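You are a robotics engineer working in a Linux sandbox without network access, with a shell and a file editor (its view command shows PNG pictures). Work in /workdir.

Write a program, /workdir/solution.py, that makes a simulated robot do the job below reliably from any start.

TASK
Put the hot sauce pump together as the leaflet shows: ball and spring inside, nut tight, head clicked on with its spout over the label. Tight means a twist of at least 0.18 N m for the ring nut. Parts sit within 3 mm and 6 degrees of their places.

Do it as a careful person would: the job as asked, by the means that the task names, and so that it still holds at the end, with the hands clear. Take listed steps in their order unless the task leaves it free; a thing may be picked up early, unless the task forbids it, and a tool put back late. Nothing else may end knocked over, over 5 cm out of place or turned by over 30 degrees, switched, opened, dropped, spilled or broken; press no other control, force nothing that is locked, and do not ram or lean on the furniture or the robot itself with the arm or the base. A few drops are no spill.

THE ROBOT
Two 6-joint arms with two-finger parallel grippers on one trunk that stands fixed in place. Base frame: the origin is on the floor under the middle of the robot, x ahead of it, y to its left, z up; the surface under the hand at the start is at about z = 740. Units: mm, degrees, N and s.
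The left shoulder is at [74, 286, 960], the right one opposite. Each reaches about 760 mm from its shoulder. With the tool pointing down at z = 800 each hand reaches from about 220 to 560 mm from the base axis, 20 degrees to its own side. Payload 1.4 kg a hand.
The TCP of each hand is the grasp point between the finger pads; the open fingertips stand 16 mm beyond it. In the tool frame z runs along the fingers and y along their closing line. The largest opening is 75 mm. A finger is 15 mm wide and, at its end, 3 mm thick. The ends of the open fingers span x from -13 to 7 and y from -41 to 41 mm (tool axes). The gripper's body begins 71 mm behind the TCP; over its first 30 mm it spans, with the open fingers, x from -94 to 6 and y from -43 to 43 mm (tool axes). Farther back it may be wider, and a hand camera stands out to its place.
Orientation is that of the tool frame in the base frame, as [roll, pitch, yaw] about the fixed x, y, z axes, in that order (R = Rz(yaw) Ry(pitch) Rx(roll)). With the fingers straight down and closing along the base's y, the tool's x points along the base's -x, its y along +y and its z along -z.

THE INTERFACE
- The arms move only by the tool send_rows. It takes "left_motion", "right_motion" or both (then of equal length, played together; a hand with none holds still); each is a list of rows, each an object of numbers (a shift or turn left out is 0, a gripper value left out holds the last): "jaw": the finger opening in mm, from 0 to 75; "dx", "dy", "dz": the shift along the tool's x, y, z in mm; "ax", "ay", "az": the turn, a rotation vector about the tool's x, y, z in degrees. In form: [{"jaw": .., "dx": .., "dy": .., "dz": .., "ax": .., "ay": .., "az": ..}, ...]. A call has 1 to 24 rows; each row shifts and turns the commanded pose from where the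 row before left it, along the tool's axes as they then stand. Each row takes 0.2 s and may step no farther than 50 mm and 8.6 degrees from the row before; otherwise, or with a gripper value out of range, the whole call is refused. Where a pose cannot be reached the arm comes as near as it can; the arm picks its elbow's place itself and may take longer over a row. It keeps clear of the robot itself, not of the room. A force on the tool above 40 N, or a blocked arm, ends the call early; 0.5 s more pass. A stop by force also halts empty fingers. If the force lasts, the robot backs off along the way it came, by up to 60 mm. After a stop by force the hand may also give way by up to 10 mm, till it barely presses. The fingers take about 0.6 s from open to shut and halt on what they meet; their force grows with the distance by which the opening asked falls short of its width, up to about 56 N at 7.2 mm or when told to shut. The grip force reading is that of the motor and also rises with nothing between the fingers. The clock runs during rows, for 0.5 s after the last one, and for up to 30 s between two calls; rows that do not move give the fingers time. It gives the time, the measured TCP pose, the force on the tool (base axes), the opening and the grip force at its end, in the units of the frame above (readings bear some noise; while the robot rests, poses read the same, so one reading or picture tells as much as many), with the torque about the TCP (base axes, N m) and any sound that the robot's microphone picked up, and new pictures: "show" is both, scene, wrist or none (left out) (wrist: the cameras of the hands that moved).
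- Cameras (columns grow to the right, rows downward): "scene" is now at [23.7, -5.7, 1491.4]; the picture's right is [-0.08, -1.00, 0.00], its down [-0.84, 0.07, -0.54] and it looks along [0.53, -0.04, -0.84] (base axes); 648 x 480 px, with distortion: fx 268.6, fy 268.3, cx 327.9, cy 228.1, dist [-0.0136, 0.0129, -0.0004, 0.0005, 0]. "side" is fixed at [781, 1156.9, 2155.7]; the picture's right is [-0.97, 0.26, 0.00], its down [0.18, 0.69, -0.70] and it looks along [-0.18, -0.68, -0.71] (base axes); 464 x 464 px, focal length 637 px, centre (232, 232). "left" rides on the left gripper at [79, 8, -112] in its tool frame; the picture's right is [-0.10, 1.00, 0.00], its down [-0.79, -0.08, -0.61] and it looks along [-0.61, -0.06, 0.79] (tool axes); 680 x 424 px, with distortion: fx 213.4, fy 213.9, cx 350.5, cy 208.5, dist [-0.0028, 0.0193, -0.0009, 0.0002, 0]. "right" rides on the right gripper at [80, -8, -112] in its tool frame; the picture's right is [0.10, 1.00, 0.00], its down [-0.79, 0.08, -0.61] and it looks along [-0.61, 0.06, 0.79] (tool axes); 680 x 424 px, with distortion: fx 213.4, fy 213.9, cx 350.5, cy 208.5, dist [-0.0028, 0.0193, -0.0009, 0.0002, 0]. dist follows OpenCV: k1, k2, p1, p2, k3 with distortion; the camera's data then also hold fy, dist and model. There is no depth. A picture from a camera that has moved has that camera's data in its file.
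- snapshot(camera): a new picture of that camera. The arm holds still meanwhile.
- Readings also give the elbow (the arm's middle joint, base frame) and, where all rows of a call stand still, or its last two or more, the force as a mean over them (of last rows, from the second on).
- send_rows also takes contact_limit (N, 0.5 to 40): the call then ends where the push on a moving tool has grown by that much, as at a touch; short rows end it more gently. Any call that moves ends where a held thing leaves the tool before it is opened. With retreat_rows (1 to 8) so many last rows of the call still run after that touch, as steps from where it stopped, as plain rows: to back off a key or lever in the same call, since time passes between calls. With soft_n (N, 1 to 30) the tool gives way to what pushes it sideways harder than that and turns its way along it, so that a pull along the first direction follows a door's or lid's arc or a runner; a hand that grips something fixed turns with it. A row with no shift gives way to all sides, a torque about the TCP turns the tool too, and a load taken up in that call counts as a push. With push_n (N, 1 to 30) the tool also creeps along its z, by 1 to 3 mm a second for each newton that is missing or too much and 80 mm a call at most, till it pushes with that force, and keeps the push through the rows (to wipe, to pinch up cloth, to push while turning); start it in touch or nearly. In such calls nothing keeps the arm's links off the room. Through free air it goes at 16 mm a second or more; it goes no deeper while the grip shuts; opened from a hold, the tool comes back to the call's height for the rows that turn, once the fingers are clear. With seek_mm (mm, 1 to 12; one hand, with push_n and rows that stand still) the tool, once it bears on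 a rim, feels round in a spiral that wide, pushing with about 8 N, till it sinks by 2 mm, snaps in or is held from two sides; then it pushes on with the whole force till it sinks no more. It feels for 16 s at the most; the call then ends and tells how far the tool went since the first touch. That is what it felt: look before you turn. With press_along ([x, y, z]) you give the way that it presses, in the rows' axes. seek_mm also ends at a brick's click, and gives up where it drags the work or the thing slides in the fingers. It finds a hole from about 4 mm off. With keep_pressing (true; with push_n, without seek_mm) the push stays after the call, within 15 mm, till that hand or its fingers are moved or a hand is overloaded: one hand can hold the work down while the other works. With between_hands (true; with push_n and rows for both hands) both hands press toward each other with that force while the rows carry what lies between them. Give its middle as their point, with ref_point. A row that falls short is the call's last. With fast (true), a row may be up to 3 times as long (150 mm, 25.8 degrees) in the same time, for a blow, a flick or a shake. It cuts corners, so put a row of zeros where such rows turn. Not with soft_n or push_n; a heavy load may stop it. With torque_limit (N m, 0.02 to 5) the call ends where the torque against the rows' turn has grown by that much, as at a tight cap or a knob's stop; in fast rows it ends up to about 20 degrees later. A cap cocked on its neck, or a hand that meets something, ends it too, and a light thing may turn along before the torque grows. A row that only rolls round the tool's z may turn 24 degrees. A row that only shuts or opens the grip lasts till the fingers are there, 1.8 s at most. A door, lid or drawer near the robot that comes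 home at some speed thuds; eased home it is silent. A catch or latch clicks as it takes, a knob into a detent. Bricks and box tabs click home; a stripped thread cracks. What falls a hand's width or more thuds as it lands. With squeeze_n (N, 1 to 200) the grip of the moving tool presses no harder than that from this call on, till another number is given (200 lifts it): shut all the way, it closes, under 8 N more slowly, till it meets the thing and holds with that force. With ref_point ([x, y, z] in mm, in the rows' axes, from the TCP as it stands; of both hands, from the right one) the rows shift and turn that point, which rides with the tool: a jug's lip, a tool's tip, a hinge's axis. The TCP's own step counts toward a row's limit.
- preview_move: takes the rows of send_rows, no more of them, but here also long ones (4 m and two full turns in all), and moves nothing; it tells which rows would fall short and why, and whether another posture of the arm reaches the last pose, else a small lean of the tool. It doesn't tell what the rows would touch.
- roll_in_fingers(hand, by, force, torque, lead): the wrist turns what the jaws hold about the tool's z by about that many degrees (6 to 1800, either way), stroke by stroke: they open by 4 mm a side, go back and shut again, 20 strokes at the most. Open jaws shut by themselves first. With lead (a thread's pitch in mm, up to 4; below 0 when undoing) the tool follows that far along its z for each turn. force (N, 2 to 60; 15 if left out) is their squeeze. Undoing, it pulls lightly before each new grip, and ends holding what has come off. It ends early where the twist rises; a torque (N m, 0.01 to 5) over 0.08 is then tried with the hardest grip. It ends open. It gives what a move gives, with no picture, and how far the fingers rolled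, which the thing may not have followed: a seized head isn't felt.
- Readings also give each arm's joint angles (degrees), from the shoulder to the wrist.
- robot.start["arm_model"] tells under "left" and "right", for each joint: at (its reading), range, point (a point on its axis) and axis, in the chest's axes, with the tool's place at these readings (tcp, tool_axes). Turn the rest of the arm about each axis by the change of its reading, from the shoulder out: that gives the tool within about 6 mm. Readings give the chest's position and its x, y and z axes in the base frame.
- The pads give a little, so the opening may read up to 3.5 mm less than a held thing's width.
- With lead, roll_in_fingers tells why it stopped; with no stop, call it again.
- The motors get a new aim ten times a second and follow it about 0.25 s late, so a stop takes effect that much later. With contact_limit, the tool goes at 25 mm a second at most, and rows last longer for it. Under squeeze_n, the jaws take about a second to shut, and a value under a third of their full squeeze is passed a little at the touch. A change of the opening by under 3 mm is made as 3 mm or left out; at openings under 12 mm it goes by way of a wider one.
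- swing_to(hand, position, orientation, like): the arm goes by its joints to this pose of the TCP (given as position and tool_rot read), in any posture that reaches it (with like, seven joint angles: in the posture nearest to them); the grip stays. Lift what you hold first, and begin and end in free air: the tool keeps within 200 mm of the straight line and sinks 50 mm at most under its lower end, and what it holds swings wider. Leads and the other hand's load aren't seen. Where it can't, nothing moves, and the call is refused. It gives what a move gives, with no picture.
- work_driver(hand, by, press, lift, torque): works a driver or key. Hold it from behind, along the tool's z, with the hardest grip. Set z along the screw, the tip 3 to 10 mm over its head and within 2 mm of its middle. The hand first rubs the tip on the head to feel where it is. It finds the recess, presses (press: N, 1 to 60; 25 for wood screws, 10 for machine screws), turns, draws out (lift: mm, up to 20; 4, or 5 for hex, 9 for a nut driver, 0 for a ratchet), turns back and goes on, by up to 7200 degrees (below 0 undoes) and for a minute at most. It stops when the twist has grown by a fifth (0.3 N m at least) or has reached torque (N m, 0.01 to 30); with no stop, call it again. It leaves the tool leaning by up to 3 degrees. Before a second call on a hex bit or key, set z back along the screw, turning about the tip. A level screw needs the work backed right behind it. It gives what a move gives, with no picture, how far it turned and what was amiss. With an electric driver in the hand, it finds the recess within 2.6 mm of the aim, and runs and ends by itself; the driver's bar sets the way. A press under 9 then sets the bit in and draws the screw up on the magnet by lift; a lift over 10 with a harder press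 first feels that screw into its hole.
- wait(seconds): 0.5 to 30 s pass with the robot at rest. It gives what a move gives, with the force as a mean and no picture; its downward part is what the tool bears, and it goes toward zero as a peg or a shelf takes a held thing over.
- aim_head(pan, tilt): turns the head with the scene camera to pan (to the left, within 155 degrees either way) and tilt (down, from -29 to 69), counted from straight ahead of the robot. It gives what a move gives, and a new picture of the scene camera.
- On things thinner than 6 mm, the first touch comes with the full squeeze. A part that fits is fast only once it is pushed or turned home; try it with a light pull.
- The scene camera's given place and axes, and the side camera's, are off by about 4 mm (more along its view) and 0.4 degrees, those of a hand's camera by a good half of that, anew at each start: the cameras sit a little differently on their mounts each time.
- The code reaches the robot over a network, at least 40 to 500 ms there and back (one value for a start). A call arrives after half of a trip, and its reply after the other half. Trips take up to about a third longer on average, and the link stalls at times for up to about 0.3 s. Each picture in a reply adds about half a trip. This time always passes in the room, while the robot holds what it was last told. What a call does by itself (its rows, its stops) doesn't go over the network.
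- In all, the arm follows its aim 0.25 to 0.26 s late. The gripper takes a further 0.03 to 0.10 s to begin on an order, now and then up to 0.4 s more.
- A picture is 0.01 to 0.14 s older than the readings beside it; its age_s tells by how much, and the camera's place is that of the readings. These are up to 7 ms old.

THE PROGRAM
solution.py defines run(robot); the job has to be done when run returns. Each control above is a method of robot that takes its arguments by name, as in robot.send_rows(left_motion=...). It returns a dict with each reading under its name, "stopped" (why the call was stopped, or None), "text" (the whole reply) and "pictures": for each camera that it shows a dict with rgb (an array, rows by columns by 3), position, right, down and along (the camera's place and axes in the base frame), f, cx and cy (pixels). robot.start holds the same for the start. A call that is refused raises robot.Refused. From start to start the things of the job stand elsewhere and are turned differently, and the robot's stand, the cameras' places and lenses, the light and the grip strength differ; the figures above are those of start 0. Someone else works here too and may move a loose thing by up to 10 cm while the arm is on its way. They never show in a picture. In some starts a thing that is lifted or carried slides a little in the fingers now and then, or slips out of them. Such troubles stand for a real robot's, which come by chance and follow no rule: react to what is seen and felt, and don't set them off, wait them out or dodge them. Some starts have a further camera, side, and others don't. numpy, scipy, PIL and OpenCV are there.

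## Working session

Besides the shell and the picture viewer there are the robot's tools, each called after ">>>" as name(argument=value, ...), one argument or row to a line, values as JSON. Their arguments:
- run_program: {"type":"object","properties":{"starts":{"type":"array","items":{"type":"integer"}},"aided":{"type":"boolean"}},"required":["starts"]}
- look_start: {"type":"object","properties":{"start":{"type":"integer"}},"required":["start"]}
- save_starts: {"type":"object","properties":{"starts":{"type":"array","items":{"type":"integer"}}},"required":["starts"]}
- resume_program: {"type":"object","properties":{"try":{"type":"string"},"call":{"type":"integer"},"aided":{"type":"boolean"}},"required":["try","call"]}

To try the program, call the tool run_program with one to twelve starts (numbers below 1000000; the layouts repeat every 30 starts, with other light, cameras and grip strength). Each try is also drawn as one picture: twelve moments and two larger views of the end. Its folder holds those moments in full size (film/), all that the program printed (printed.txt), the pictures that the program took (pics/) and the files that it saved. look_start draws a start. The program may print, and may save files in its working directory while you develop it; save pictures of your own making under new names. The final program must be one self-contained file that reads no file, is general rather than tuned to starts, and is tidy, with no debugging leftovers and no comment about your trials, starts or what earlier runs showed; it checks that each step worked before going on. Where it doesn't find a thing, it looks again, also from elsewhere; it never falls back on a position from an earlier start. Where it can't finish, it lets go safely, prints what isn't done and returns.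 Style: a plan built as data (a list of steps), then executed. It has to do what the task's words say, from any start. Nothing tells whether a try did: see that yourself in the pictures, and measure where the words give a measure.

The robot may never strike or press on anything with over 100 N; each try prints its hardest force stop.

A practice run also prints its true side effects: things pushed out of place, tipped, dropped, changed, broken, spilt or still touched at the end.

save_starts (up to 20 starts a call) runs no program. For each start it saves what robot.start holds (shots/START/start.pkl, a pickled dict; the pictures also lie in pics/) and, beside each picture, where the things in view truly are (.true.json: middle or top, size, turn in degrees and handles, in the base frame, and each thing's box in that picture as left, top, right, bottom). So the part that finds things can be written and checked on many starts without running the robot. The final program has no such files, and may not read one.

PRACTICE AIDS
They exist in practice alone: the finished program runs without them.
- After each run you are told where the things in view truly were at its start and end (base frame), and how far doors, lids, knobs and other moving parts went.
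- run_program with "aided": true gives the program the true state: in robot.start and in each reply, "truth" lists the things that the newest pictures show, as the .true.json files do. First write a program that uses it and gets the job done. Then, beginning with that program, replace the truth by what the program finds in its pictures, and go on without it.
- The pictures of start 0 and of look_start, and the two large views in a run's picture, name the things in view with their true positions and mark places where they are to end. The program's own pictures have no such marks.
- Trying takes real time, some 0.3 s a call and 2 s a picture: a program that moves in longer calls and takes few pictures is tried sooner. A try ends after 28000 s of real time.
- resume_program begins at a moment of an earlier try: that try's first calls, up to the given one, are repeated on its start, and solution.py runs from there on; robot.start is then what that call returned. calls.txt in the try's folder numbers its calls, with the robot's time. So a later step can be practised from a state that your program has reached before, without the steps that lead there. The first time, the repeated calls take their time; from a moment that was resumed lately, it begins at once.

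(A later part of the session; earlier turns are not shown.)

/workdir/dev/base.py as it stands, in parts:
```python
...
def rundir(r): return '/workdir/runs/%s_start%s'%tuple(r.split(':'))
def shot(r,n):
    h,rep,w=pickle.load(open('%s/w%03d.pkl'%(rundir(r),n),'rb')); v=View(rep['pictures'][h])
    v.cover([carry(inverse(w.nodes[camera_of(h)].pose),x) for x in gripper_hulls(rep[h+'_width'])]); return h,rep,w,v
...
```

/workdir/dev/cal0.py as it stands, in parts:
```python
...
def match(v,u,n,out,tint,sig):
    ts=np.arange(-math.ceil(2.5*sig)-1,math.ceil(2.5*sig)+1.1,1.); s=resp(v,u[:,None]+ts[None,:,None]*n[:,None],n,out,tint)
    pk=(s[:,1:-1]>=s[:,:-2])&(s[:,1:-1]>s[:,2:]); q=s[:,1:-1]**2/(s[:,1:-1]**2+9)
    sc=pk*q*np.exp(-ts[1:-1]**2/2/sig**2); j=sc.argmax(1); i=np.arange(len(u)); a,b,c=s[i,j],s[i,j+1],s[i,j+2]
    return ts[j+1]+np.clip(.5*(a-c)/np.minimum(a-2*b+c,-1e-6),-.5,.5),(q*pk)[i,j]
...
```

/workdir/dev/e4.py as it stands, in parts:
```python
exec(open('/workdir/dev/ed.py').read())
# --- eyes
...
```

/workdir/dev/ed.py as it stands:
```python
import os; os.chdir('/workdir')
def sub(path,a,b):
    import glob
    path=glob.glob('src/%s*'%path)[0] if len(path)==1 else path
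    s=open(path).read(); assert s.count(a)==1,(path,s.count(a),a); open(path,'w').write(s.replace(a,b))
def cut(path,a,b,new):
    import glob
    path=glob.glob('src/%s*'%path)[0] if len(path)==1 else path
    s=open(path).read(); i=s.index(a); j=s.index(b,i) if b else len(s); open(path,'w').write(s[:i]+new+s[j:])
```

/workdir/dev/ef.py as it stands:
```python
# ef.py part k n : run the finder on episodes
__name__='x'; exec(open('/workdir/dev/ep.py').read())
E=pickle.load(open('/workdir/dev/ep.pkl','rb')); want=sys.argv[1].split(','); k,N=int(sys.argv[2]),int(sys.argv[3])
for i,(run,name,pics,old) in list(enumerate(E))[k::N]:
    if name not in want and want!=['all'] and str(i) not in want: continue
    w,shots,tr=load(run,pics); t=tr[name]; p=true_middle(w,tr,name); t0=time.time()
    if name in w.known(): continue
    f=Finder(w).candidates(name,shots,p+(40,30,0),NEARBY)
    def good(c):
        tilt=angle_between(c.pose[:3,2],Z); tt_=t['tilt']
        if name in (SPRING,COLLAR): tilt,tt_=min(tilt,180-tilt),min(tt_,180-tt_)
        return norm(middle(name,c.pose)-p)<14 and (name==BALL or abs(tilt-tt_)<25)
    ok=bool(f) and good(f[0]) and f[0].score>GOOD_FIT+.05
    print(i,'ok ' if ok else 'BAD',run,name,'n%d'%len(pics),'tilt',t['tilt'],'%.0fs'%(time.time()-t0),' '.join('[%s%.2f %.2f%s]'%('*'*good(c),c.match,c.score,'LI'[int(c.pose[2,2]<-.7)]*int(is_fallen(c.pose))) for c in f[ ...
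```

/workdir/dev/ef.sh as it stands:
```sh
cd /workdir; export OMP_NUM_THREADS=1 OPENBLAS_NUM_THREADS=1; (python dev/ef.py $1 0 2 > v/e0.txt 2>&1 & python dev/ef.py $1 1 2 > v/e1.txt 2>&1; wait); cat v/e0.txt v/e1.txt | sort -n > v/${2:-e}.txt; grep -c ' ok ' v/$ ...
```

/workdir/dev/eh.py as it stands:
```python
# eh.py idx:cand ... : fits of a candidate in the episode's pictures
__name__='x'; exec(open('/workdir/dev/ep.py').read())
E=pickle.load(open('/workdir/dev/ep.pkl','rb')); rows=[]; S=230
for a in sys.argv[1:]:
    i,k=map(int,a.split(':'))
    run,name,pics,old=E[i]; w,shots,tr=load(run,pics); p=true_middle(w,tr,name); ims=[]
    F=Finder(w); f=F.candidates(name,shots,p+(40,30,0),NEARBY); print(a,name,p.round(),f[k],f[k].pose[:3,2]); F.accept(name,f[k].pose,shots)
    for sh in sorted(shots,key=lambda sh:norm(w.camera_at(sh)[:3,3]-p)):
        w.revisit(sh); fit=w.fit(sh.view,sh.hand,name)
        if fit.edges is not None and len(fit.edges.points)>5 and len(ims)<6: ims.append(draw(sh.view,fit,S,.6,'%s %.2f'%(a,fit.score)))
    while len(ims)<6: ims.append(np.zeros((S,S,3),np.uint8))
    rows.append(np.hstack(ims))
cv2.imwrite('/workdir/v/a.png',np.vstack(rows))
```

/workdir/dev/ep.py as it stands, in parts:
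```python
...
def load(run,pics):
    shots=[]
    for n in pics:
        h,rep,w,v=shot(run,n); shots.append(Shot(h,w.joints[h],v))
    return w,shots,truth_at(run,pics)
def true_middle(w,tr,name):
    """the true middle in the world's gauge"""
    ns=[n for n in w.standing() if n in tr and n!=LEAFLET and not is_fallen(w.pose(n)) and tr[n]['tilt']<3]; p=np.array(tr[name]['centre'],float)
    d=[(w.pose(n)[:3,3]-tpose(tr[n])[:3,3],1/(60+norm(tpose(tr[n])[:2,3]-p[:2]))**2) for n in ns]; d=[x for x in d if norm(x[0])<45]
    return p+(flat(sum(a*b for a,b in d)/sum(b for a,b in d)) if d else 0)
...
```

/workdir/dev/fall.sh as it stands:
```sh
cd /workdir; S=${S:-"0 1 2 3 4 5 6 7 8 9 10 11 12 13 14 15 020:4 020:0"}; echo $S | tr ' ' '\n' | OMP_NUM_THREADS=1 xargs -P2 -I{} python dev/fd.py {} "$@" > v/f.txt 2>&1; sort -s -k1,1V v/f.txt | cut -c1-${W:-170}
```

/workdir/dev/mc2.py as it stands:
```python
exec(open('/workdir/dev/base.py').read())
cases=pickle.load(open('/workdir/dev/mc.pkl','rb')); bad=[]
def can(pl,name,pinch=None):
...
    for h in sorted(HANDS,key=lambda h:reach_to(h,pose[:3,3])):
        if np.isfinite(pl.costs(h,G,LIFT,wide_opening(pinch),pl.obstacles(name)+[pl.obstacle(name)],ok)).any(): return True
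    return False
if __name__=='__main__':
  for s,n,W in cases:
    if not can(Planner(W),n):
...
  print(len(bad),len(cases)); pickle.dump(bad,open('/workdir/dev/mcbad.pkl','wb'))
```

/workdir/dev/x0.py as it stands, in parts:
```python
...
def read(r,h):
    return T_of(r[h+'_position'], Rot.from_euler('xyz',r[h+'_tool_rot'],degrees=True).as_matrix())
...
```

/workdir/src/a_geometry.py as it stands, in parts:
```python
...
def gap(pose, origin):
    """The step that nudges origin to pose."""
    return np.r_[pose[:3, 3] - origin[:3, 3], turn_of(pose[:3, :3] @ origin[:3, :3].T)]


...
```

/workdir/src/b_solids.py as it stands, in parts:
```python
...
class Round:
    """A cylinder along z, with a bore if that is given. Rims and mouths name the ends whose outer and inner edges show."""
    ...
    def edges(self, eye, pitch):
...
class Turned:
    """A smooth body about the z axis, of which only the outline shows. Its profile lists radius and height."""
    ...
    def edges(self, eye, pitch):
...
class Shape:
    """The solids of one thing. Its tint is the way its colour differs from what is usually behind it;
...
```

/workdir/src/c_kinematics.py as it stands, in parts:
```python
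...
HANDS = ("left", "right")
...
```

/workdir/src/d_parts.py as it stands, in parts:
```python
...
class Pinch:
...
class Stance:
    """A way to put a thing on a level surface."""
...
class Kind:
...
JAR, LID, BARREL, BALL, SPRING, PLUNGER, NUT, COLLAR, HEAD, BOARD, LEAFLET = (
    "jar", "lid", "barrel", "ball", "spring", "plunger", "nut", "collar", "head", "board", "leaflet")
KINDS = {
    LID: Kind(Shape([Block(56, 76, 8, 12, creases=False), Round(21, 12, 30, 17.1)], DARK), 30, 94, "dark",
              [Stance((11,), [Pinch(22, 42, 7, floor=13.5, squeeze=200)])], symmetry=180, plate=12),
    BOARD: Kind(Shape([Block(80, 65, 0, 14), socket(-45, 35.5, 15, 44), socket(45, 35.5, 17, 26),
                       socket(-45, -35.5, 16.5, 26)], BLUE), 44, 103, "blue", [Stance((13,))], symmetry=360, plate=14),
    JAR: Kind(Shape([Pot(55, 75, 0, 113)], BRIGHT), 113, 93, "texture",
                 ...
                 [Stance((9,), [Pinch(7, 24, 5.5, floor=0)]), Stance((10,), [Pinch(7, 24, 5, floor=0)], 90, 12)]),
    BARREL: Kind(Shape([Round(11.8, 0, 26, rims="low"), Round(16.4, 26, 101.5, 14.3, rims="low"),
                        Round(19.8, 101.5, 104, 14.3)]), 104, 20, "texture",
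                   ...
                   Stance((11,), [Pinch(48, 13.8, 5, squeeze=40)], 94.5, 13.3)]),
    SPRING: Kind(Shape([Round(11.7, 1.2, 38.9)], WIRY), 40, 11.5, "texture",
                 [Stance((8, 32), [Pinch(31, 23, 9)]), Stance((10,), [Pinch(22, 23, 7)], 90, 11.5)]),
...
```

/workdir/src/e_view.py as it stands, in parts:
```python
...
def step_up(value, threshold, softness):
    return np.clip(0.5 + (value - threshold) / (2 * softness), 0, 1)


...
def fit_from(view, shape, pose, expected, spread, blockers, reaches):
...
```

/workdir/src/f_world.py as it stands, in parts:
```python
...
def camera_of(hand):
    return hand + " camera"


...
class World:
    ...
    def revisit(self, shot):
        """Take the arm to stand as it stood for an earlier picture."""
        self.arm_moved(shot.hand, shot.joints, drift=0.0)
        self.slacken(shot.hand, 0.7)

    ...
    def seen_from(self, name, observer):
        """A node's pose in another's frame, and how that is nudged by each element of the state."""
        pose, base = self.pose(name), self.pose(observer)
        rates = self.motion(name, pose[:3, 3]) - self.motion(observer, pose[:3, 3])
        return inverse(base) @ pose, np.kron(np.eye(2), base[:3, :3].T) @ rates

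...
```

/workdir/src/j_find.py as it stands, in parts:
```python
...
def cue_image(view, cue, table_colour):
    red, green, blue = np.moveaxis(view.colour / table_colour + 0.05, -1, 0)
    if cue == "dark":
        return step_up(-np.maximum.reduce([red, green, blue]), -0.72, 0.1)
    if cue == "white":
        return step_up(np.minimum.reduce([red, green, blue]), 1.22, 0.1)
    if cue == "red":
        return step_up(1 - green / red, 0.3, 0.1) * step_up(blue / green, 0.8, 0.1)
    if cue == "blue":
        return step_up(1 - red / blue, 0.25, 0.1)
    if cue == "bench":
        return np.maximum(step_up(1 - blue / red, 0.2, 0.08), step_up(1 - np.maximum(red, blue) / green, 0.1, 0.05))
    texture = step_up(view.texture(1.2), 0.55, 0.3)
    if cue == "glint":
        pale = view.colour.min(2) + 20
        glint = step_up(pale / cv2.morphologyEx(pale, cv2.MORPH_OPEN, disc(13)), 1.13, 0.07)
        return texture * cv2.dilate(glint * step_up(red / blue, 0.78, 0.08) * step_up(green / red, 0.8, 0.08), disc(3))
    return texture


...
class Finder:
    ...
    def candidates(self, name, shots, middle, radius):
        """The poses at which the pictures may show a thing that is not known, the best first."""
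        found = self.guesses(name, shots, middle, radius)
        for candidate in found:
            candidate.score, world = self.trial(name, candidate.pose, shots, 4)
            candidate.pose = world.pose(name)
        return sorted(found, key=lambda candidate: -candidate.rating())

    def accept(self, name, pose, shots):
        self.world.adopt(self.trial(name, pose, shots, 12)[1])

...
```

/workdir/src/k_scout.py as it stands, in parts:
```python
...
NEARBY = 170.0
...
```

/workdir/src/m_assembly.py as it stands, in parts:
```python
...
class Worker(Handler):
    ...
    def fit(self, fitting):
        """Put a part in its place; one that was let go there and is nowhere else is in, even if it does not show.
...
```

View /workdir/v/a.png

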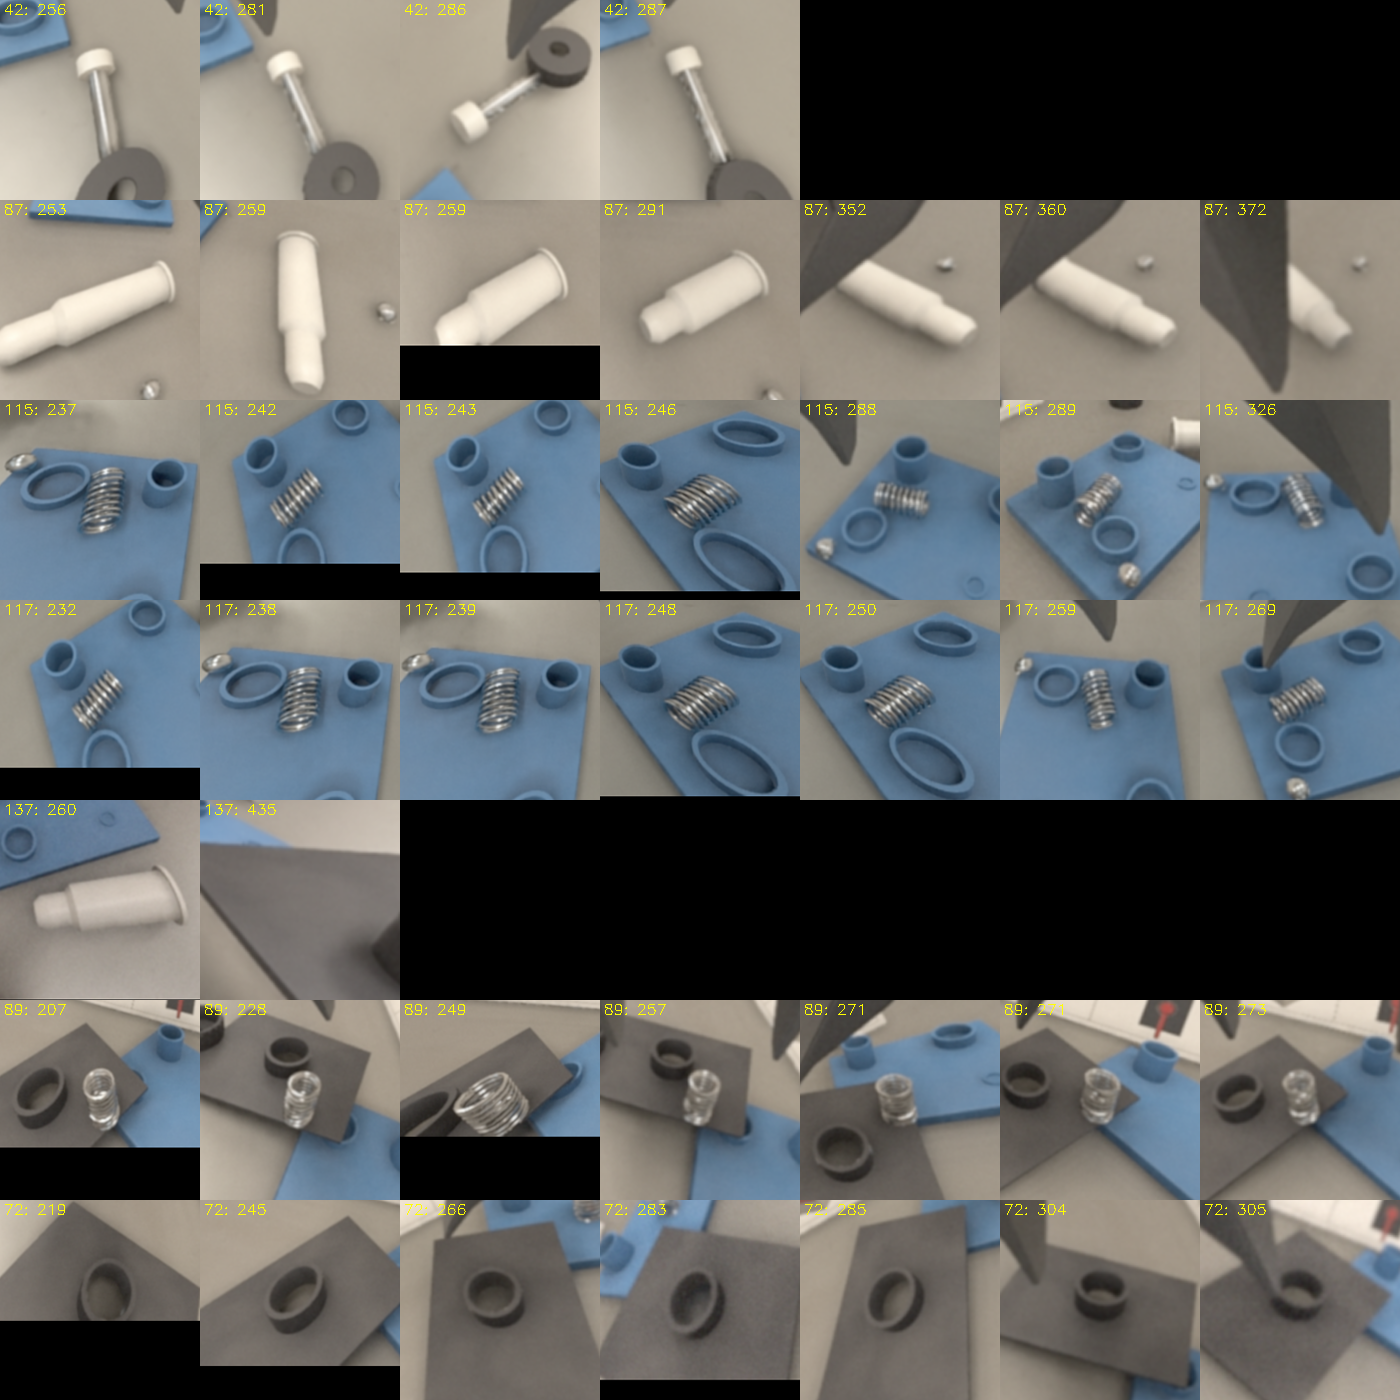

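```bash
cd /workdir && grep -E " (barrel|plunger|spring|collar) " v/base.txt | grep -v "tilt 0 " | cut -c1-110; grep -n "pic 25[0-9]\|pic 26[0-9] \|pic 24[5-9]" -A1 runs/033_start83/out.txt | cut -c1-150 | head -50
```

```text
15 ok  026:42 spring n5 tilt 90 1s [*0.89 0.81L] [*0.89 0.80L] [0.65 0.32] [*0.73 0.21L]
16 ok  026:42 spring n9 tilt 90 1s [*0.91 0.80L] [*0.91 0.80L] [0.68 0.40] [*0.76 0.23L]
18 ok  027:41 spring n5 tilt 90 1s [*0.72 0.59L] [*0.72 0.59L] [0.59 0.32] [*0.70 0.27L]
19 ok  027:41 spring n9 tilt 90 1s [*0.71 0.57L] [*0.71 0.56L] [0.58 0.34] [*0.68 0.24L]
25 ok  029:44 spring n5 tilt 90 1s [*0.84 0.71L] [*0.84 0.70L] [*0.73 0.33L] [0.60 0.30]
26 ok  029:44 spring n9 tilt 90 1s [*0.84 0.74L] [*0.84 0.71L] [*0.74 0.31L] [0.60 0.34]
27 ok  029:44 spring n5 tilt 90 1s [*0.84 0.70L] [*0.84 0.70L] [*0.72 0.31L] [0.60 0.29]
28 ok  029:44 spring n9 tilt 90 1s [*0.84 0.76L] [*0.84 0.71L] [0.59 0.35] [*0.73 0.05L]
29 ok  029:44 spring n5 tilt 90 1s [*0.85 0.70L] [*0.85 0.69L] [*0.74 0.29L] [0.57 0.30]
30 ok  029:44 spring n9 tilt 90 1s [*0.82 0.75L] [*0.82 0.69L] [0.60 0.32] [*0.72 0.10L]
31 ok  029:44 spring n5 tilt 90 1s [*0.84 0.72L] [*0.84 0.71L] [*0.73 0.32L] [0.60 0.30]
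32 ok  029:44 spring n9 tilt 90 1s [*0.81 0.76L] [*0.81 0.68L] [0.59 0.37] [*0.72 0.06L]
33 ok  029:44 spring n5 tilt 90 1s [*0.86 0.69L] [*0.86 0.69L] [*0.74 0.30L] [0.57 0.31]
34 ok  029:44 spring n9 tilt 90 1s [*0.81 0.73L] [*0.81 0.69L] [0.60 0.35] [*0.71 0.06L]
35 ok  029:44 spring n5 tilt 90 1s [*0.85 0.70L] [*0.85 0.69L] [*0.73 0.30L] [0.56 0.31]
36 ok  029:44 spring n9 tilt 90 1s [*0.81 0.74L] [*0.81 0.70L] [0.59 0.34] [*0.71 0.18L]
42 BAD 029:54 plunger n5 tilt 95 2s [*0.71 0.33L] [*0.67 0.28L] [0.55 0.21] [0.25 0.26]
43 ok  029:54 plunger n9 tilt 95 2s [*0.73 0.53L] [*0.68 0.27L] [0.58 0.24] [0.37 0.27]
44 ok  029:89 plunger n5 tilt 95 3s [*0.72 0.56L] [*0.68 0.36L] [0.20 0.25] [0.21 0.17]
47 ok  031:82 spring n5 tilt 90 1s [*0.81 0.41L] [*0.81 0.40L] [0.49 0.24] [*0.67 0.19L]
48 ok  031:82 spring n9 tilt 90 1s [*0.77 0.52L] [*0.77 0.48L] [0.55 0.27] [*0.66 0.20L]
49 ok  031:82 spring n5 tilt 90 1s [*0.77 0.57L] [*0.77 0.55L] [0.57 0.40] [*0.68 0.30L]
50 ok  031:82 spring n9 tilt 90 1s [*0.78 0.46L] [*0.78 0.42L] [0.59 0.32] [*0.68 0.25L]
78 ok  033:77 plunger n5 tilt 95 4s [*0.58 0.60L] [*0.58 0.29L] [0.45 0.27L] [0.34 0.26]
79 ok  033:77 plunger n5 tilt 95 3s [*0.75 0.55L] [*0.69 0.27L] [0.23 0.30] [0.59 0.17]
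80 ok  033:77 plunger n9 tilt 95 3s [*0.74 0.52L] [*0.69 0.29L] [0.52 0.18] [0.22 0.19]
81 ok  033:77 plunger n5 tilt 95 2s [*0.75 0.66L] [0.69 0.32L] [0.35 0.28] [0.27 0.24]
85 ok  033:77 barrel n5 tilt 87 5s [*0.42 0.57L] [*0.44 0.54L] [0.49 0.19] [*0.42 0.20L]
86 BAD 033:77 barrel n5 tilt 87 4s [0.47 0.15] [0.64 0.10] [0.25 0.18] [0.37 0.15L]
87 BAD 033:77 barrel n9 tilt 87 6s [0.36 0.18L] [0.45 0.15] [0.36 0.15L] [0.19 0.17]
88 BAD 033:77 spring n5 tilt 10 1s [0.43 0.49] [0.48 0.45L] [0.49 0.39L] [0.49 0.36L]
89 BAD 033:77 spring n9 tilt 10 2s [0.46 0.42L] [0.46 0.40L] [0.43 0.40] [0.43 0.32L]
90 BAD 033:77 spring n5 tilt 10 1s [0.41 0.48] [0.47 0.38L] [0.43 0.39L] [0.47 0.37L]
91 BAD 033:77 spring n9 tilt 10 2s [0.39 0.51] [0.46 0.40L] [0.46 0.39L] [0.42 0.34L]
104 ok  033:83 plunger n5 tilt 95 3s [*0.68 0.60L] [*0.62 0.35L] [0.56 0.25] [0.41 0.28]
105 ok  033:83 plunger n9 tilt 95 3s [*0.66 0.60L] [*0.59 0.30L] [0.31 0.27] [0.24 0.23]
111 ok  033:83 barrel n5 tilt 87 4s [*0.46 0.60L] [0.42 0.33L] [*0.44 0.23L] [0.53 0.15]
112 ok  033:83 spring n5 tilt 90 1s [*0.73 0.73L] [*0.73 0.72L] [*0.67 0.34L] [0.53 0.38]
113 ok  033:83 spring n9 tilt 90 1s [*0.79 0.76L] [*0.79 0.75L] [*0.73 0.32L] [0.46 0.26]
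114 ok  033:83 spring n5 tilt 90 1s [*0.77 0.51L] [*0.77 0.48L] [*0.68 0.23L] [0.48 0.24]
115 BAD 033:83 spring n9 tilt 90 1s [*0.74 0.37L] [*0.74 0.37L] [0.56 0.22] [*0.66 0.17L]
116 ok  033:83 spring n5 tilt 90 1s [*0.74 0.42L] [*0.74 0.40L] [0.55 0.27] [*0.65 0.20L]
117 BAD 033:83 spring n9 tilt 90 1s [*0.73 0.38L] [*0.73 0.36L] [0.59 0.28] [*0.65 0.12L]
128 ok  033:87 plunger n5 tilt 95 2s [*0.72 0.48L] [*0.61 0.25L] [0.53 0.22] [0.29 0.24]
129 ok  033:87 plunger n9 tilt 95 2s [*0.70 0.49L] [*0.60 0.29L] [0.55 0.16] [0.21 0.24]
133 ok  033:87 barrel n5 tilt 87 4s [*0.43 0.43L] [*0.43 0.43L] [0.45 0.30L] [0.43 0.13]
134 ok  033:87 barrel n9 tilt 87 5s [*0.40 0.53L] [*0.38 0.50L] [0.40 0.31L] [0.42 0.13]
135 ok  033:87 barrel n5 tilt 87 4s [*0.42 0.54L] [*0.42 0.45L] [0.43 0.30L] [0.22 0.17]
136 ok  033:87 barrel n9 tilt 87 4s [*0.38 0.48L] [0.35 0.30L] [*0.35 0.21L] [0.19 0.14]
137 BAD 033:87 barrel n5 tilt 87 2s [*0.41 0.32L] [0.31 0.32L] [*0.38 0.27L] [0.39 0.23]
138 ok  033:87 barrel n9 tilt 87 4s [*0.43 0.48L] [0.39 0.40L] [0.26 0.20] [0.22 0.18]
139 ok  033:87 spring n5 tilt 90 1s [*0.83 0.65L] [*0.83 0.65L] [*0.69 0.34L] [0.54 0.34]
140 ok  033:87 spring n9 tilt 90 1s [*0.85 0.65L] [*0.85 0.65L] [*0.72 0.26L] [0.54 0.23]
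141 ok  033:87 spring n5 tilt 90 1s [*0.85 0.62L] [*0.85 0.62L] [0.53 0.29] [*0.73 0.20L]
142 ok  033:87 spring n9 tilt 90 1s [*0.89 0.68L] [*0.88 0.66L] [0.56 0.30] [*0.75 0.14L]
143 ok  033:87 spring n5 tilt 90 1s [*0.85 0.66L] [*0.85 0.66L] [0.72 0.41] [0.61 0.40]
144 ok  033:87 spring n9 tilt 90 1s [*0.90 0.66L] [*0.90 0.64L] [*0.73 0.31L] [0.59 0.23]
157 ok  033:88 plunger n5 tilt 95 2s [*0.82 0.51L] [*0.73 0.29L] [0.17 0.16] [0.19 0.14]
158 ok  033:88 plunger n9 tilt 95 3s [*0.83 0.56L] [*0.74 0.32L] [0.20 0.17] [0.19 0.15]
159 ok  033:88 plunger n5 tilt 95 2s [*0.82 0.58L] [*0.71 0.33L] [0.20 0.19] [0.24 0.14]
160 ok  033:88 plunger n5 tilt 95 3s [*0.70 0.44L] [*0.64 0.31L] [0.55 0.16] [0.58 0.14]
161 ok  033:88 plunger n9 tilt 95 3s [*0.71 0.46L] [*0.66 0.31L] [0.29 0.14] [0.20 0.15]
162 ok  033:88 collar n5 tilt 90 1s [*0.91 0.66L] [*0.91 0.66L] [*0.81 0.40L] [0.76 0.35]
163 ok  033:88 collar n9 tilt 90 2s [*0.92 0.60L] [*0.92 0.60L] [0.78 0.22] [*0.83 0.06L]
164 ok  033:88 collar n5 tilt 90 1s [*0.94 0.62L] [*0.94 0.62L] [0.83 0.30] [*0.84 0.25L]
165 ok  033:88 collar n9 tilt 90 1s [*0.94 0.61L] [*0.94 0.59L] [0.80 0.23] [*0.83 0.15L]
166 ok  033:88 collar n5 tilt 180 1s [*0.81 0.80] [0.78 0.35L] [0.78 0.34L] [0.73 0.32L]
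167 ok  033:88 barrel n5 tilt 87 3s [*0.58 0.53L] [0.57 0.33L] [0.40 0.18L] [0.42 0.10]
168 ok  033:88 barrel n9 tilt 87 5s [*0.58 0.54L] [0.56 0.31L] [0.38 0.17L] [0.37 0.10]
171 ok  033:88 spring n5 tilt 90 1s [*0.76 0.48L] [*0.76 0.48L] [0.45 0.31] [*0.62 0.25L]
172 ok  033:88 spring n9 tilt 90 2s [*0.80 0.47L] [*0.80 0.46L] [0.55 0.36] [*0.64 0.24L]
433:    pic 245 l 
434:    pic 246 l lid 0.72 board 0.63 ball 0.77
435-      shifted barrel 0.00->0.52 [-6.84 -5.03 -4.2   0.1  -0.75  0.61]
436:    pic 247 r board 0.66 barrel 0.52 ball 0.79
437-  [548 1700s] found spring [(483 -70 751 m0.73 s0.73 L), (512 -43 751 m0.73 s0.72 L), (488 -71 751 m0.65 s0.35 L), (493 -57 740 m0.45 s0.28), (421
438:    pic 248 l board 0.54 collar 0.71 ball 0.66
439:    pic 249 r board 0.63 ball 0.73
440:    pic 250 r board 0.62
441:    pic 251 r board 0.54
442-  [558 1736s] found spring [(482 -71 751 m0.79 s0.75 L), (511 -44 751 m0.79 s0.75 L), (479 -57 751 m0.73 s0.27 L), (427 89 739 m0.39 s0.29), (490 
--
445:    pic 252 r board 0.65 spring 0.71 ball 0.76
446:    pic 253 r board 0.59 spring 0.72 ball 0.72
447:    pic 254 r board 0.52 head 0.62 spring 0.77 ball 0.65
448-  [564 1759s] pick miss [-2.38  0.15 -3.62]
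--
450:    pic 255 r board 0.53 head 0.64 spring 0.77 ball 0.63
451-  [565 1764s] pick miss [-1.85  0.92 -0.97]
--
454:    pic 256 r board 0.59 head 0.70 spring 0.77 ball 0.68
455-  DROP spring foot height 76 at [ 467. -207.]
456:    pic 257 r board 0.73 nut 0.69 barrel 0.65 ball 0.57
457:    pic 258 l board 0.63 barrel 0.37 ball 0.72
458:    pic 259 r board 0.69 nut 0.66 barrel 0.55 ball 0.68
459:    pic 260 r board 0.65 nut 0.71 barrel 0.49 ball 0.80
460:    pic 261 r board 0.69 barrel 0.61
461:    pic 262 r board 0.70 nut 0.69 barrel 0.59 ball 0.55
462-  [587 1826s] found spring [(492 -123 764 m0.77 s0.49 L), (496 -163 764 m0.77 s0.48 L), (498 -127 764 m0.68 s0.22 L), (490 -138 753 m0.48 s0.24)]
463:    pic 263 r board 0.72 barrel 0.61
464:    pic 264 r board 0.64 ball 0.67
465:    pic 265 r board 0.61
466:    pic 266 r lid 0.67 board 0.73 collar 0.89 ball 0.75
467-  [591 1845s] found spring [(487 -125 764 m0.74 s0.37 L), (499 -164 764 m0.74 s0.33 L), (490 -141 753 m0.54 s0.22), (506 -126 764 m0.65 s0.17 L)]
468:    pic 267 l 
469:    pic 268 l head 0.51
470:    pic 269 l lid 0.65 head 0.43
471-    pic 270 l lid 0.67 head 0.54
```

```bash
cd /workdir && python dev/eh.py 134:0 168:0 161:0 129:0 115:0 172:0
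```

```text
134:0 barrel [ 437. -130.  757.] (416 -164 754 m0.40 s0.54 L) [0.55 0.84 0.05]
168:0 barrel [ 571. -375.  757.] (572 -429 754 m0.58 s0.54 L) [0.05 1.   0.05]
161:0 plunger [580. 125. 751.] (612 148 753 m0.71 s0.46 L) [-0.83 -0.56 -0.08]
129:0 plunger [ 481. -447.  751.] (446 -427 753 m0.70 s0.49 L) [ 0.86 -0.5  -0.08]
115:0 spring [ 489. -145.  765.] (492 -164 764 m0.74 s0.37 L) [-0.11  0.99  0.  ]
172:0 spring [ 423. -331.  765.] (441 -326 765 m0.80 s0.47 L) [-0.96 -0.27  0.  ]
```

View /workdir/v/a.png

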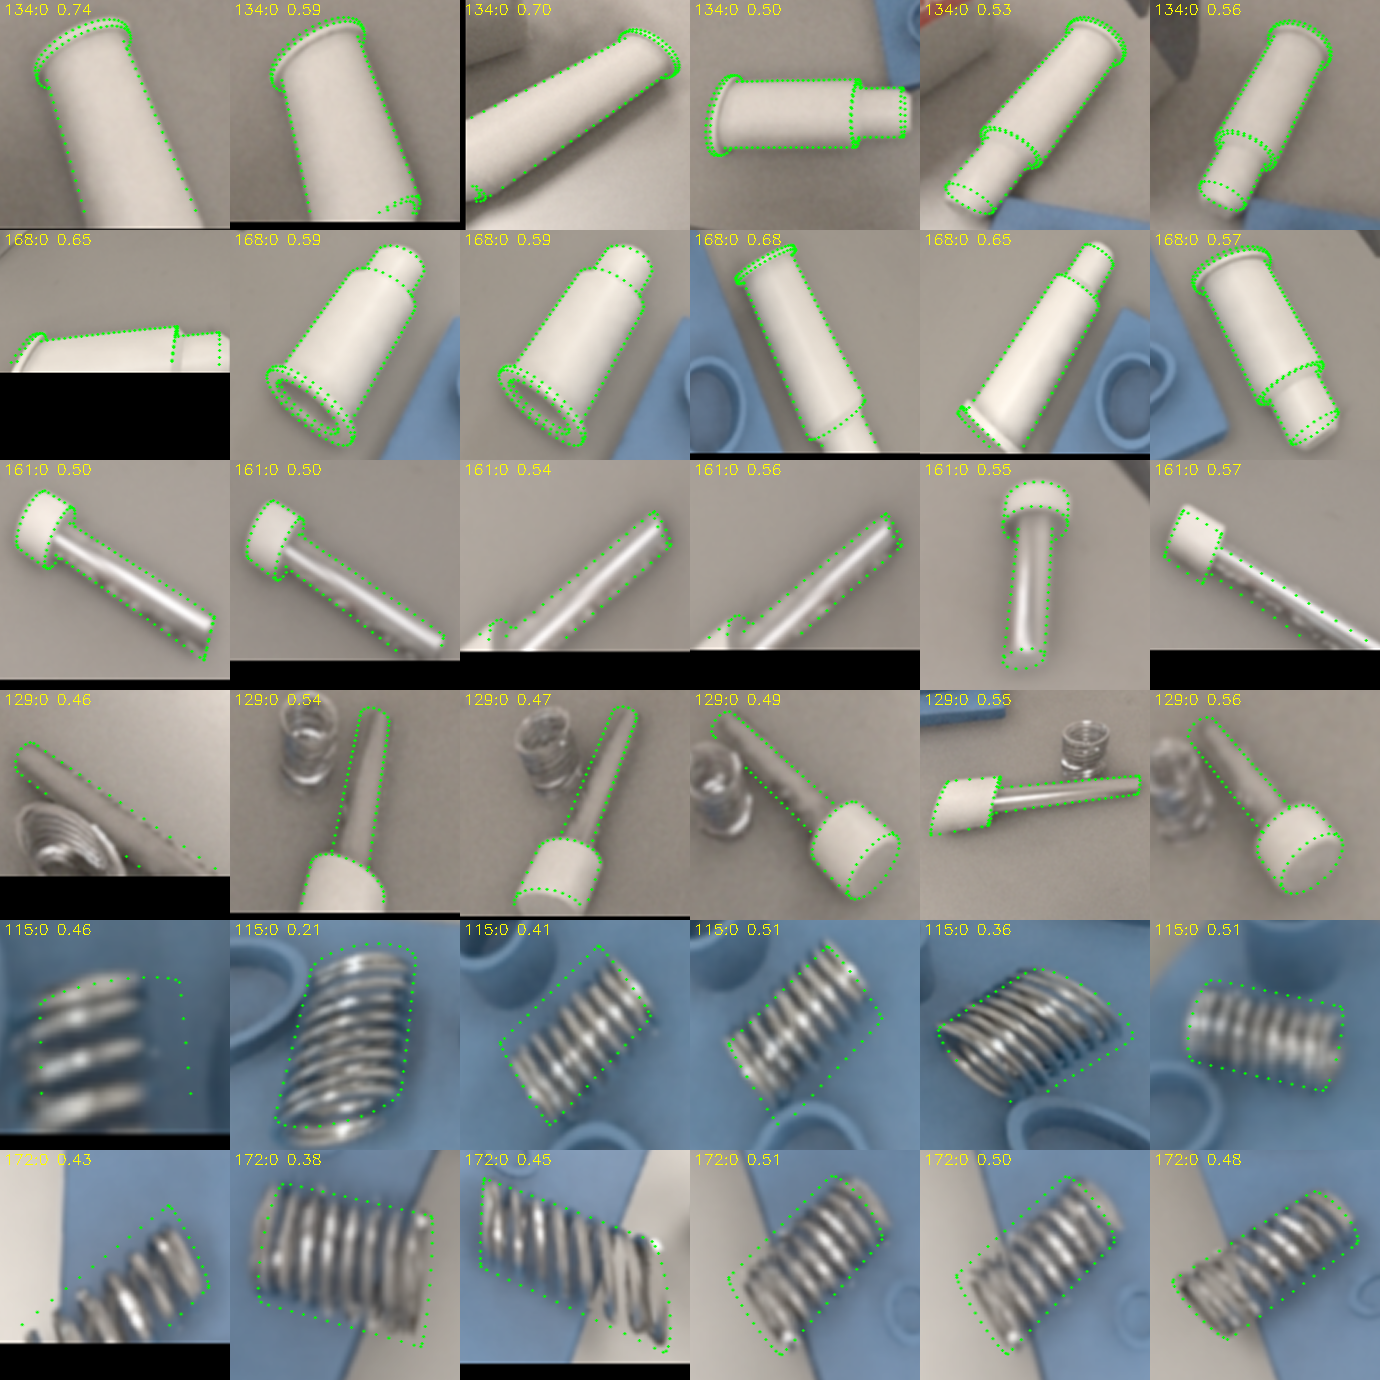

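```bash
cd /workdir && cat > dev/bp.py <<'P'
__name__='x'; exec(open('/workdir/dev/ep.py').read())
E=pickle.load(open('/workdir/dev/ep.pkl','rb')); data=[]
for i in (134,136,138,168,85,111):
    run,name,pics,old=E[i]; w,shots,tr=load(run,pics); p=true_middle(w,tr,name)
    F=Finder(w); f=F.candidates(name,shots,p+(40,30,0),NEARBY); F.accept(name,f[0].pose,shots)
    for sh in shots:
        w.revisit(sh); fit=w.fit(sh.view,sh.hand,name)
        if fit.score>.4 and fit.edges.share>.9: data.append((sh.view,fit.pose))
print(len(data))
sp=np.diag(np.square([1,1,2,1,1,1.]))
def shape(q):
    z0,r0,z1,r1,z2,z3=q
    return Shape([Turned(((0,z0),(r0,z0),(r1,z1),(r1,z2),(16.4,z3),(16.4,z3+2))),Round(16.4,z3+2,101.5,14.3,rims=""),Round(19.8,101.5,104,14.3)])
def sc(s): return np.mean([fit_from(v,s,p,p,sp,(),[2,1.4,1]).score for v,p in data])
print('old',sc(KINDS[BARREL].shape))
q=np.array([0,9,3,11.8,22,28.]); best=sc(shape(q)); print(best)
for step in (2,1,.5):
    for _ in range(2):
        for k in range(6):
            for d in (step,-step):
                r=q.copy(); r[k]+=d*(.4 if k==3 else 1)
                if r[2]>r[0] and r[5]>r[4] and r[1]<r[3]:
                    s=sc(shape(r))
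                    if s>best: best,q=s,r
    print(best,q)
P
python dev/bp.py; cat dev/mc3.py
```

```text
26
old 0.5544256807284762
0.649468959898204
0.6856337026784788 [-4.   7.   3.  11.8 22.  30. ]
0.6946485137448695 [-4.   8.   2.  11.8 21.  29. ]
0.6979488059694403 [-4.   8.5  2.  11.8 21.5 28.5]
__name__='x'; exec(open('/workdir/dev/mc2.py').read())
from dataclasses import replace
bad=[b for b in pickle.load(open('/workdir/dev/mcbad.pkl','rb')) if KINDS[JAR].shape.solids[0].half_x and (Block(55,75,0,113).distance(carry(inverse(b[2].pose(JAR)),b[2].pose(b[1])[None,:3,3]+5*Z))>0).all()]
bad.append((82,HEAD,shot('031:82',229)[2]))
TILTS=np.r_[-135.0:-60:15, -60:0:10, 0:40:10, 38:76:2.5, 90:136:15]
def costs(self, hand, tools, rise, opening, obstacles, allowed=True):
    variants = [tools, frames(tools[..., :3, 3] + 15 * Z, tools[..., :3, :3])]
    variants += [tools @ frame(-back * Z) for back in (HOVER / 2, HOVER)]
    postures = posture_for(hand, np.stack(variants, -3)); room = room_in_joints(postures).min(-1); cost = np.full(room.shape, np.inf)
    able = (room > 0.5) & allowed
    if able.any():
        spheres = hand_spheres(opening); spheres[spheres[:, 2] > 5, 3] -= 4
        above = self.clearance(hand, postures[able][:, 0], spheres, [])
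        clear = self.clearance(hand, postures[able], spheres, obstacles, floor=-math.inf)
        cost[able]=np.where((clear.min(-1)>-3)&(above>-1),1,np.inf)
    return cost
Planner.costs=costs
for s,n,W in bad:
    k=KINDS[n]; p=W.pose(n); pin=k.side_pinch if is_fallen(p) else k.pinch
    hi=pin if is_fallen(p) else replace(pin,height=pin.height+.4*(k.height-pin.height),depth=min(pin.depth,5))
    print(s,n,p[:3,3].round(),'L'*int(is_fallen(p)),round(min(reach_to(h,p[:3,3]) for h in HANDS)),can(Planner(W),n),can(Planner(W),n,hi))
```

```bash
cd /workdir && cat > dev/bp2.py <<'P'
exec(open('/workdir/dev/base.py').read())
import re
old=KINDS[BARREL].shape
def shape(q):
    z0,r0,z1,r1,z2,z3=q
    return Shape([Turned(((0,z0),(r0,z0),(r1,z1),(r1,z2),(16.4,z3),(16.4,z3+2))),Round(16.4,z3+2,101.5,14.3,rims=""),Round(19.8,101.5,104,14.3)])
S=[old,shape([-4,8.5,2,11.8,21.5,28.5]),shape([-2,9.5,2,11.8,21.5,28.5]),shape([0,10.5,2,11.8,21.5,28.5])]
res={}
for run in '031:77 031:79 031:81 031:82 031:83 031:86 029:38 029:50 029:69 029:89'.split():
    ns=[int(m.group(1)) for l in open(rundir(run)+'/out.txt') for m in [re.match(r' +pic (\d+) .*barrel 0.[4-9]',l)] if m]
    for n in ns:
        h,rep,w,v=shot(run,n); par=w.nodes[BARREL].parent; cls='held' if par in HANDS else 'stand' if par is None else 'in'
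        if cls=='in' or len(res.get((cls,run),[]))>=8: continue
        r=[]
        for s in S:
            KINDS[BARREL].shape=s; f=w.fit(v,h,BARREL); r.append((f.score,*gap(f.pose,w.seen_from(BARREL,camera_of(h))[0])))
        res.setdefault((cls,run),[]).append(r)
for cls in ('stand','held'):
    a=np.concatenate([x for k,x in res.items() if k[0]==cls]); print(cls,len(a)); print(a.mean(0)); print((a-a[:,:1]).std(0))
P
python dev/bp2.py; cat dev/mc2.py | head -40; cat dev/mc.py | head -50
```

```text
stand 65
[[ 0.69 -0.04  0.96  0.75 -0.25  0.15 -0.14]
 [ 0.71 -0.37  0.88  0.05 -0.09  0.08 -0.08]
 [ 0.71 -0.26  0.71 -0.15 -0.06  0.06 -0.04]
 [ 0.7  -0.14  0.55 -0.3  -0.05  0.06 -0.02]]
[[0.   0.   0.   0.   0.   0.   0.  ]
 [0.09 0.97 1.22 1.92 0.24 0.49 0.66]
 [0.08 0.8  1.09 1.74 0.22 0.5  0.67]
 [0.08 0.72 1.02 1.48 0.2  0.53 0.68]]
held 80
[[ 0.7  -0.13 -0.31  1.35 -0.19 -0.12 -0.17]
 [ 0.7  -0.11 -0.57 -0.6   0.17 -0.1  -0.16]
 [ 0.7  -0.11 -0.59 -0.62  0.18 -0.1  -0.16]
 [ 0.7  -0.11 -0.6  -0.64  0.19 -0.1  -0.16]]
[[0.   0.   0.   0.   0.   0.   0.  ]
 [0.01 0.02 0.11 0.7  0.08 0.02 0.02]
 [0.01 0.02 0.11 0.71 0.08 0.02 0.02]
 [0.01 0.02 0.1  0.72 0.08 0.02 0.02]]
exec(open('/workdir/dev/base.py').read())
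cases=pickle.load(open('/workdir/dev/mc.pkl','rb')); bad=[]
def can(pl,name,pinch=None):
    pose=pl.world.pose(name); kind=KINDS[name]; pinch=pinch or (kind.side_pinch if is_fallen(pose) else kind.pinch); G=pose@grips_for(pinch)
    lean=np.degrees(np.arccos(np.clip(-G[...,2,2],-1,1))); ok=(np.abs(G[...,2,1])<(.1 if is_fallen(pose) else 1))&(lean<80)
    for h in sorted(HANDS,key=lambda h:reach_to(h,pose[:3,3])):
        if np.isfinite(pl.costs(h,G,LIFT,wide_opening(pinch),pl.obstacles(name)+[pl.obstacle(name)],ok)).any(): return True
    return False
if __name__=='__main__':
  for s,n,W in cases:
    if not can(Planner(W),n):
        p=W.pose(n); bad.append((s,n,W)); print(s,n,p[:3,3].round(),'L'*int(is_fallen(p)),'reach',round(min(reach_to(h,p[:3,3]) for h in HANDS)))
  print(len(bad),len(cases)); pickle.dump(bad,open('/workdir/dev/mcbad.pkl','wb'))
# mc.py : share of displaced things that no grip can take
src=open('/workdir/dev/pl.py').read(); exec(src[:src.index('for s in map')])
rng=np.random.default_rng(0); cases=[]
order=[s.fitting.part for s in PLAN if s.fitting]
for s in range(30):
    w=Dry(FakeRobot(pickle.load(open('/workdir/shots/%d/start.pkl'%s,'rb')))); W=w.world
    for n,t in layout(s).items(): W.put(n,tp(t,n),ON_TABLE)
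    for n in order:
        if n not in W.known(): continue
        p0=W.pose(n); k=0
        while k<12:
            p=moved(p0,rng.uniform(50,100)*toward(rng.uniform(0,360)))
            if p0[2,3]>750 and not is_fallen(p0): p=moved(p,-14*Z)
            k+=.2
            sp=thing_spheres(n,p)
            if room_around(sp,w.planner.obstacles(n))<8 or (sp[:,0]-sp[:,3]).min()<195: continue
            k+=.8; W2=copy.deepcopy(W); W2.put(n,p,ON_TABLE); cases.append((s,n,W2))
        W.forget(n)
        if n==LID: W.put(JAR,frame((305,0,740)),ON_TABLE)
pickle.dump(cases,open('/workdir/dev/mc.pkl','wb')); print(len(cases))
```

```bash
cd /workdir && python - <<'P'
exec(open('/workdir/dev/ed.py').read())
cut('d','    BARREL: Kind(','    SPRING: Kind','''    BARREL: Kind(Shape([Turned(((0, -2.5), (9.2, -2.5), (11.8, 2), (11.8, 21.5), (16.4, 28), (16.4, 30))),
                        Round(16.4, 30, 101.5, 14.3, rims=""), Round(19.8, 101.5, 104, 14.3)]), 104, 20, "pale",
                 [Stance((10, 102.5, 102.5), [Pinch(102.7, 39.6, 8, squeeze=40)]),
                  Stance((13,), [Pinch(height, 32.4, 8) for height in (58, 80, 38)], 87.3, 14.9)]),
    PLUNGER: Kind(Shape([Round(13.2, 0, 15.4), Round(6.85, 15.4, 81, rims="high")]), 81, 13, "pale",
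                  [Stance((10, 45, 76), [Pinch(66, 13.8, 10, squeeze=40)]),
                   Stance((11,), [Pinch(height, 13.8, 5, squeeze=40) for height in (48, 68, 30)], 94.5, 13.3)]),
''')
sub('j','''    return texture
''','''    if cue == "pale":
        return np.maximum(texture, step_up(np.minimum.reduce([red, green, blue]), 1.28, 0.1))
    return texture
''')
P
bash dev/ef.sh barrel,plunger; grep " ok " v/e.txt | cut -c1-130; export S="0 1 2 3 4 5 6 7 8 9 10 11 12 13 14 15 033:87 033:88 031:77 031:79 031:81 031:82 031:83 031:86 029:54 029:50 029:89 027:48 027:46 027:55"; W=130 bash dev/fall.sh -barrel -plunger -nut > v/f1.txt; grep -E "!!|Error" v/f1.txt
```

```text
28
42 BAD 029:54 plunger n5 tilt 95 2s [0.67 0.44L] [*0.74 0.32L] [0.30 0.24] [0.23 0.25]
78 BAD 033:77 plunger n5 tilt 95 3s [0.52 0.18] [0.39 0.21L] [0.39 0.20L] [0.27 0.22]
80 BAD 033:77 plunger n9 tilt 95 3s [0.19 0.40] [0.36 0.25L] [0.26 0.24] [0.41 0.18L]
81 BAD 033:77 plunger n5 tilt 95 3s [0.23 0.25] [0.24 0.24] [0.40 0.20L] [0.41 0.19L]
43 ok  029:54 plunger n9 tilt 95 2s [*0.76 0.52L] [0.69 0.47L] [0.33 0.29] [0.33 0.27]
44 ok  029:89 plunger n5 tilt 95 2s [*0.48 0.56L] [*0.42 0.33L] [0.43 0.22L] [0.22 0.22]
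79 ok  033:77 plunger n5 tilt 95 2s [*0.43 0.55L] [0.31 0.31] [0.43 0.28L] [0.27 0.27]
85 ok  033:77 barrel n5 tilt 87 5s [*0.73 0.75L] [0.72 0.32L] [0.53 0.29L] [0.55 0.18]
86 ok  033:77 barrel n5 tilt 87 3s [*0.63 0.71L] [0.61 0.32L] [0.45 0.31L] [0.43 0.20]
87 ok  033:77 barrel n9 tilt 87 4s [*0.61 0.71L] [0.58 0.30L] [*0.40 0.25L] [0.32 0.18]
102 ok  033:83 plunger n5 tilt 0 2s [*0.52 0.69] [0.43 0.29L] [0.39 0.28L] [0.36 0.27L]
103 ok  033:83 plunger n5 tilt 0 1s [*0.63 0.74] [0.58 0.33L] [0.52 0.34L] [0.50 0.30L]
104 ok  033:83 plunger n5 tilt 95 3s [*0.69 0.59L] [*0.60 0.34L] [0.44 0.38] [0.52 0.33L]
105 ok  033:83 plunger n9 tilt 95 3s [*0.63 0.60L] [0.43 0.43L] [*0.56 0.31L] [0.45 0.23L]
109 ok  033:83 barrel n5 tilt 0 5s [*0.28 0.73] [*0.22 0.72] [0.34 0.22L] [0.25 0.20L]
110 ok  033:83 barrel n5 tilt 0 3s [*0.43 0.72] [0.17 0.16] [0.27 0.12L] [0.17 0.13]
111 ok  033:83 barrel n5 tilt 87 2s [*0.78 0.77L] [0.76 0.31L] [0.61 0.16] [0.22 0.18]
128 ok  033:87 plunger n5 tilt 95 2s [*0.77 0.48L] [*0.66 0.30L] [0.53 0.22] [0.29 0.23]
129 ok  033:87 plunger n9 tilt 95 3s [*0.75 0.49L] [*0.63 0.29L] [0.52 0.17] [0.23 0.22]
133 ok  033:87 barrel n5 tilt 87 3s [*0.79 0.66L] [0.78 0.31L] [0.50 0.14] [0.44 0.11]
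134 ok  033:87 barrel n9 tilt 87 4s [*0.77 0.69L] [*0.75 0.30L] [0.50 0.14] [0.48 0.09]
135 ok  033:87 barrel n5 tilt 87 2s [*0.80 0.70L] [0.79 0.32L] [0.32 0.17] [0.55 0.09]
136 ok  033:87 barrel n9 tilt 87 3s [*0.76 0.68L] [0.74 0.30L] [0.28 0.12] [0.41 0.09]
137 ok  033:87 barrel n5 tilt 87 4s [*0.56 0.53L] [*0.55 0.53L] [*0.57 0.25L] [0.39 0.23]
138 ok  033:87 barrel n9 tilt 87 4s [*0.65 0.62L] [0.63 0.35L] [0.51 0.12] [0.41 0.14]
157 ok  033:88 plunger n5 tilt 95 2s [*0.87 0.51L] [*0.77 0.30L] [0.20 0.15] [0.19 0.14]
158 ok  033:88 plunger n9 tilt 95 3s [*0.88 0.54L] [*0.78 0.31L] [0.22 0.17] [0.19 0.15]
159 ok  033:88 plunger n5 tilt 95 2s [*0.85 0.58L] [*0.74 0.34L] [0.22 0.18] [0.25 0.15]
160 ok  033:88 plunger n5 tilt 95 2s [*0.73 0.44L] [*0.63 0.31L] [0.58 0.14] [0.19 0.16]
161 ok  033:88 plunger n9 tilt 95 2s [*0.76 0.45L] [*0.65 0.31L] [0.64 0.15] [0.29 0.14]
167 ok  033:88 barrel n5 tilt 87 3s [*0.80 0.65L] [*0.78 0.29L] [0.23 0.12] [0.20 0.13]
168 ok  033:88 barrel n9 tilt 87 3s [*0.85 0.65L] [0.81 0.32L] [0.18 0.16] [0.18 0.14]
029:50 !!    ball [-1. -1.] -43.0 [*0.55 0.86] [0.47 0.37] [0.50 0.35] [0.45 0.28]
029:54 !! ?? plunger [  2. -22.] -0.5 [0.52 0.45L] [*0.53 0.37L] [0.53 0.25L] [0.56 0.24L] [0.37 0.24] [0.58 0.17] [0.27 0.24] [0.
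```

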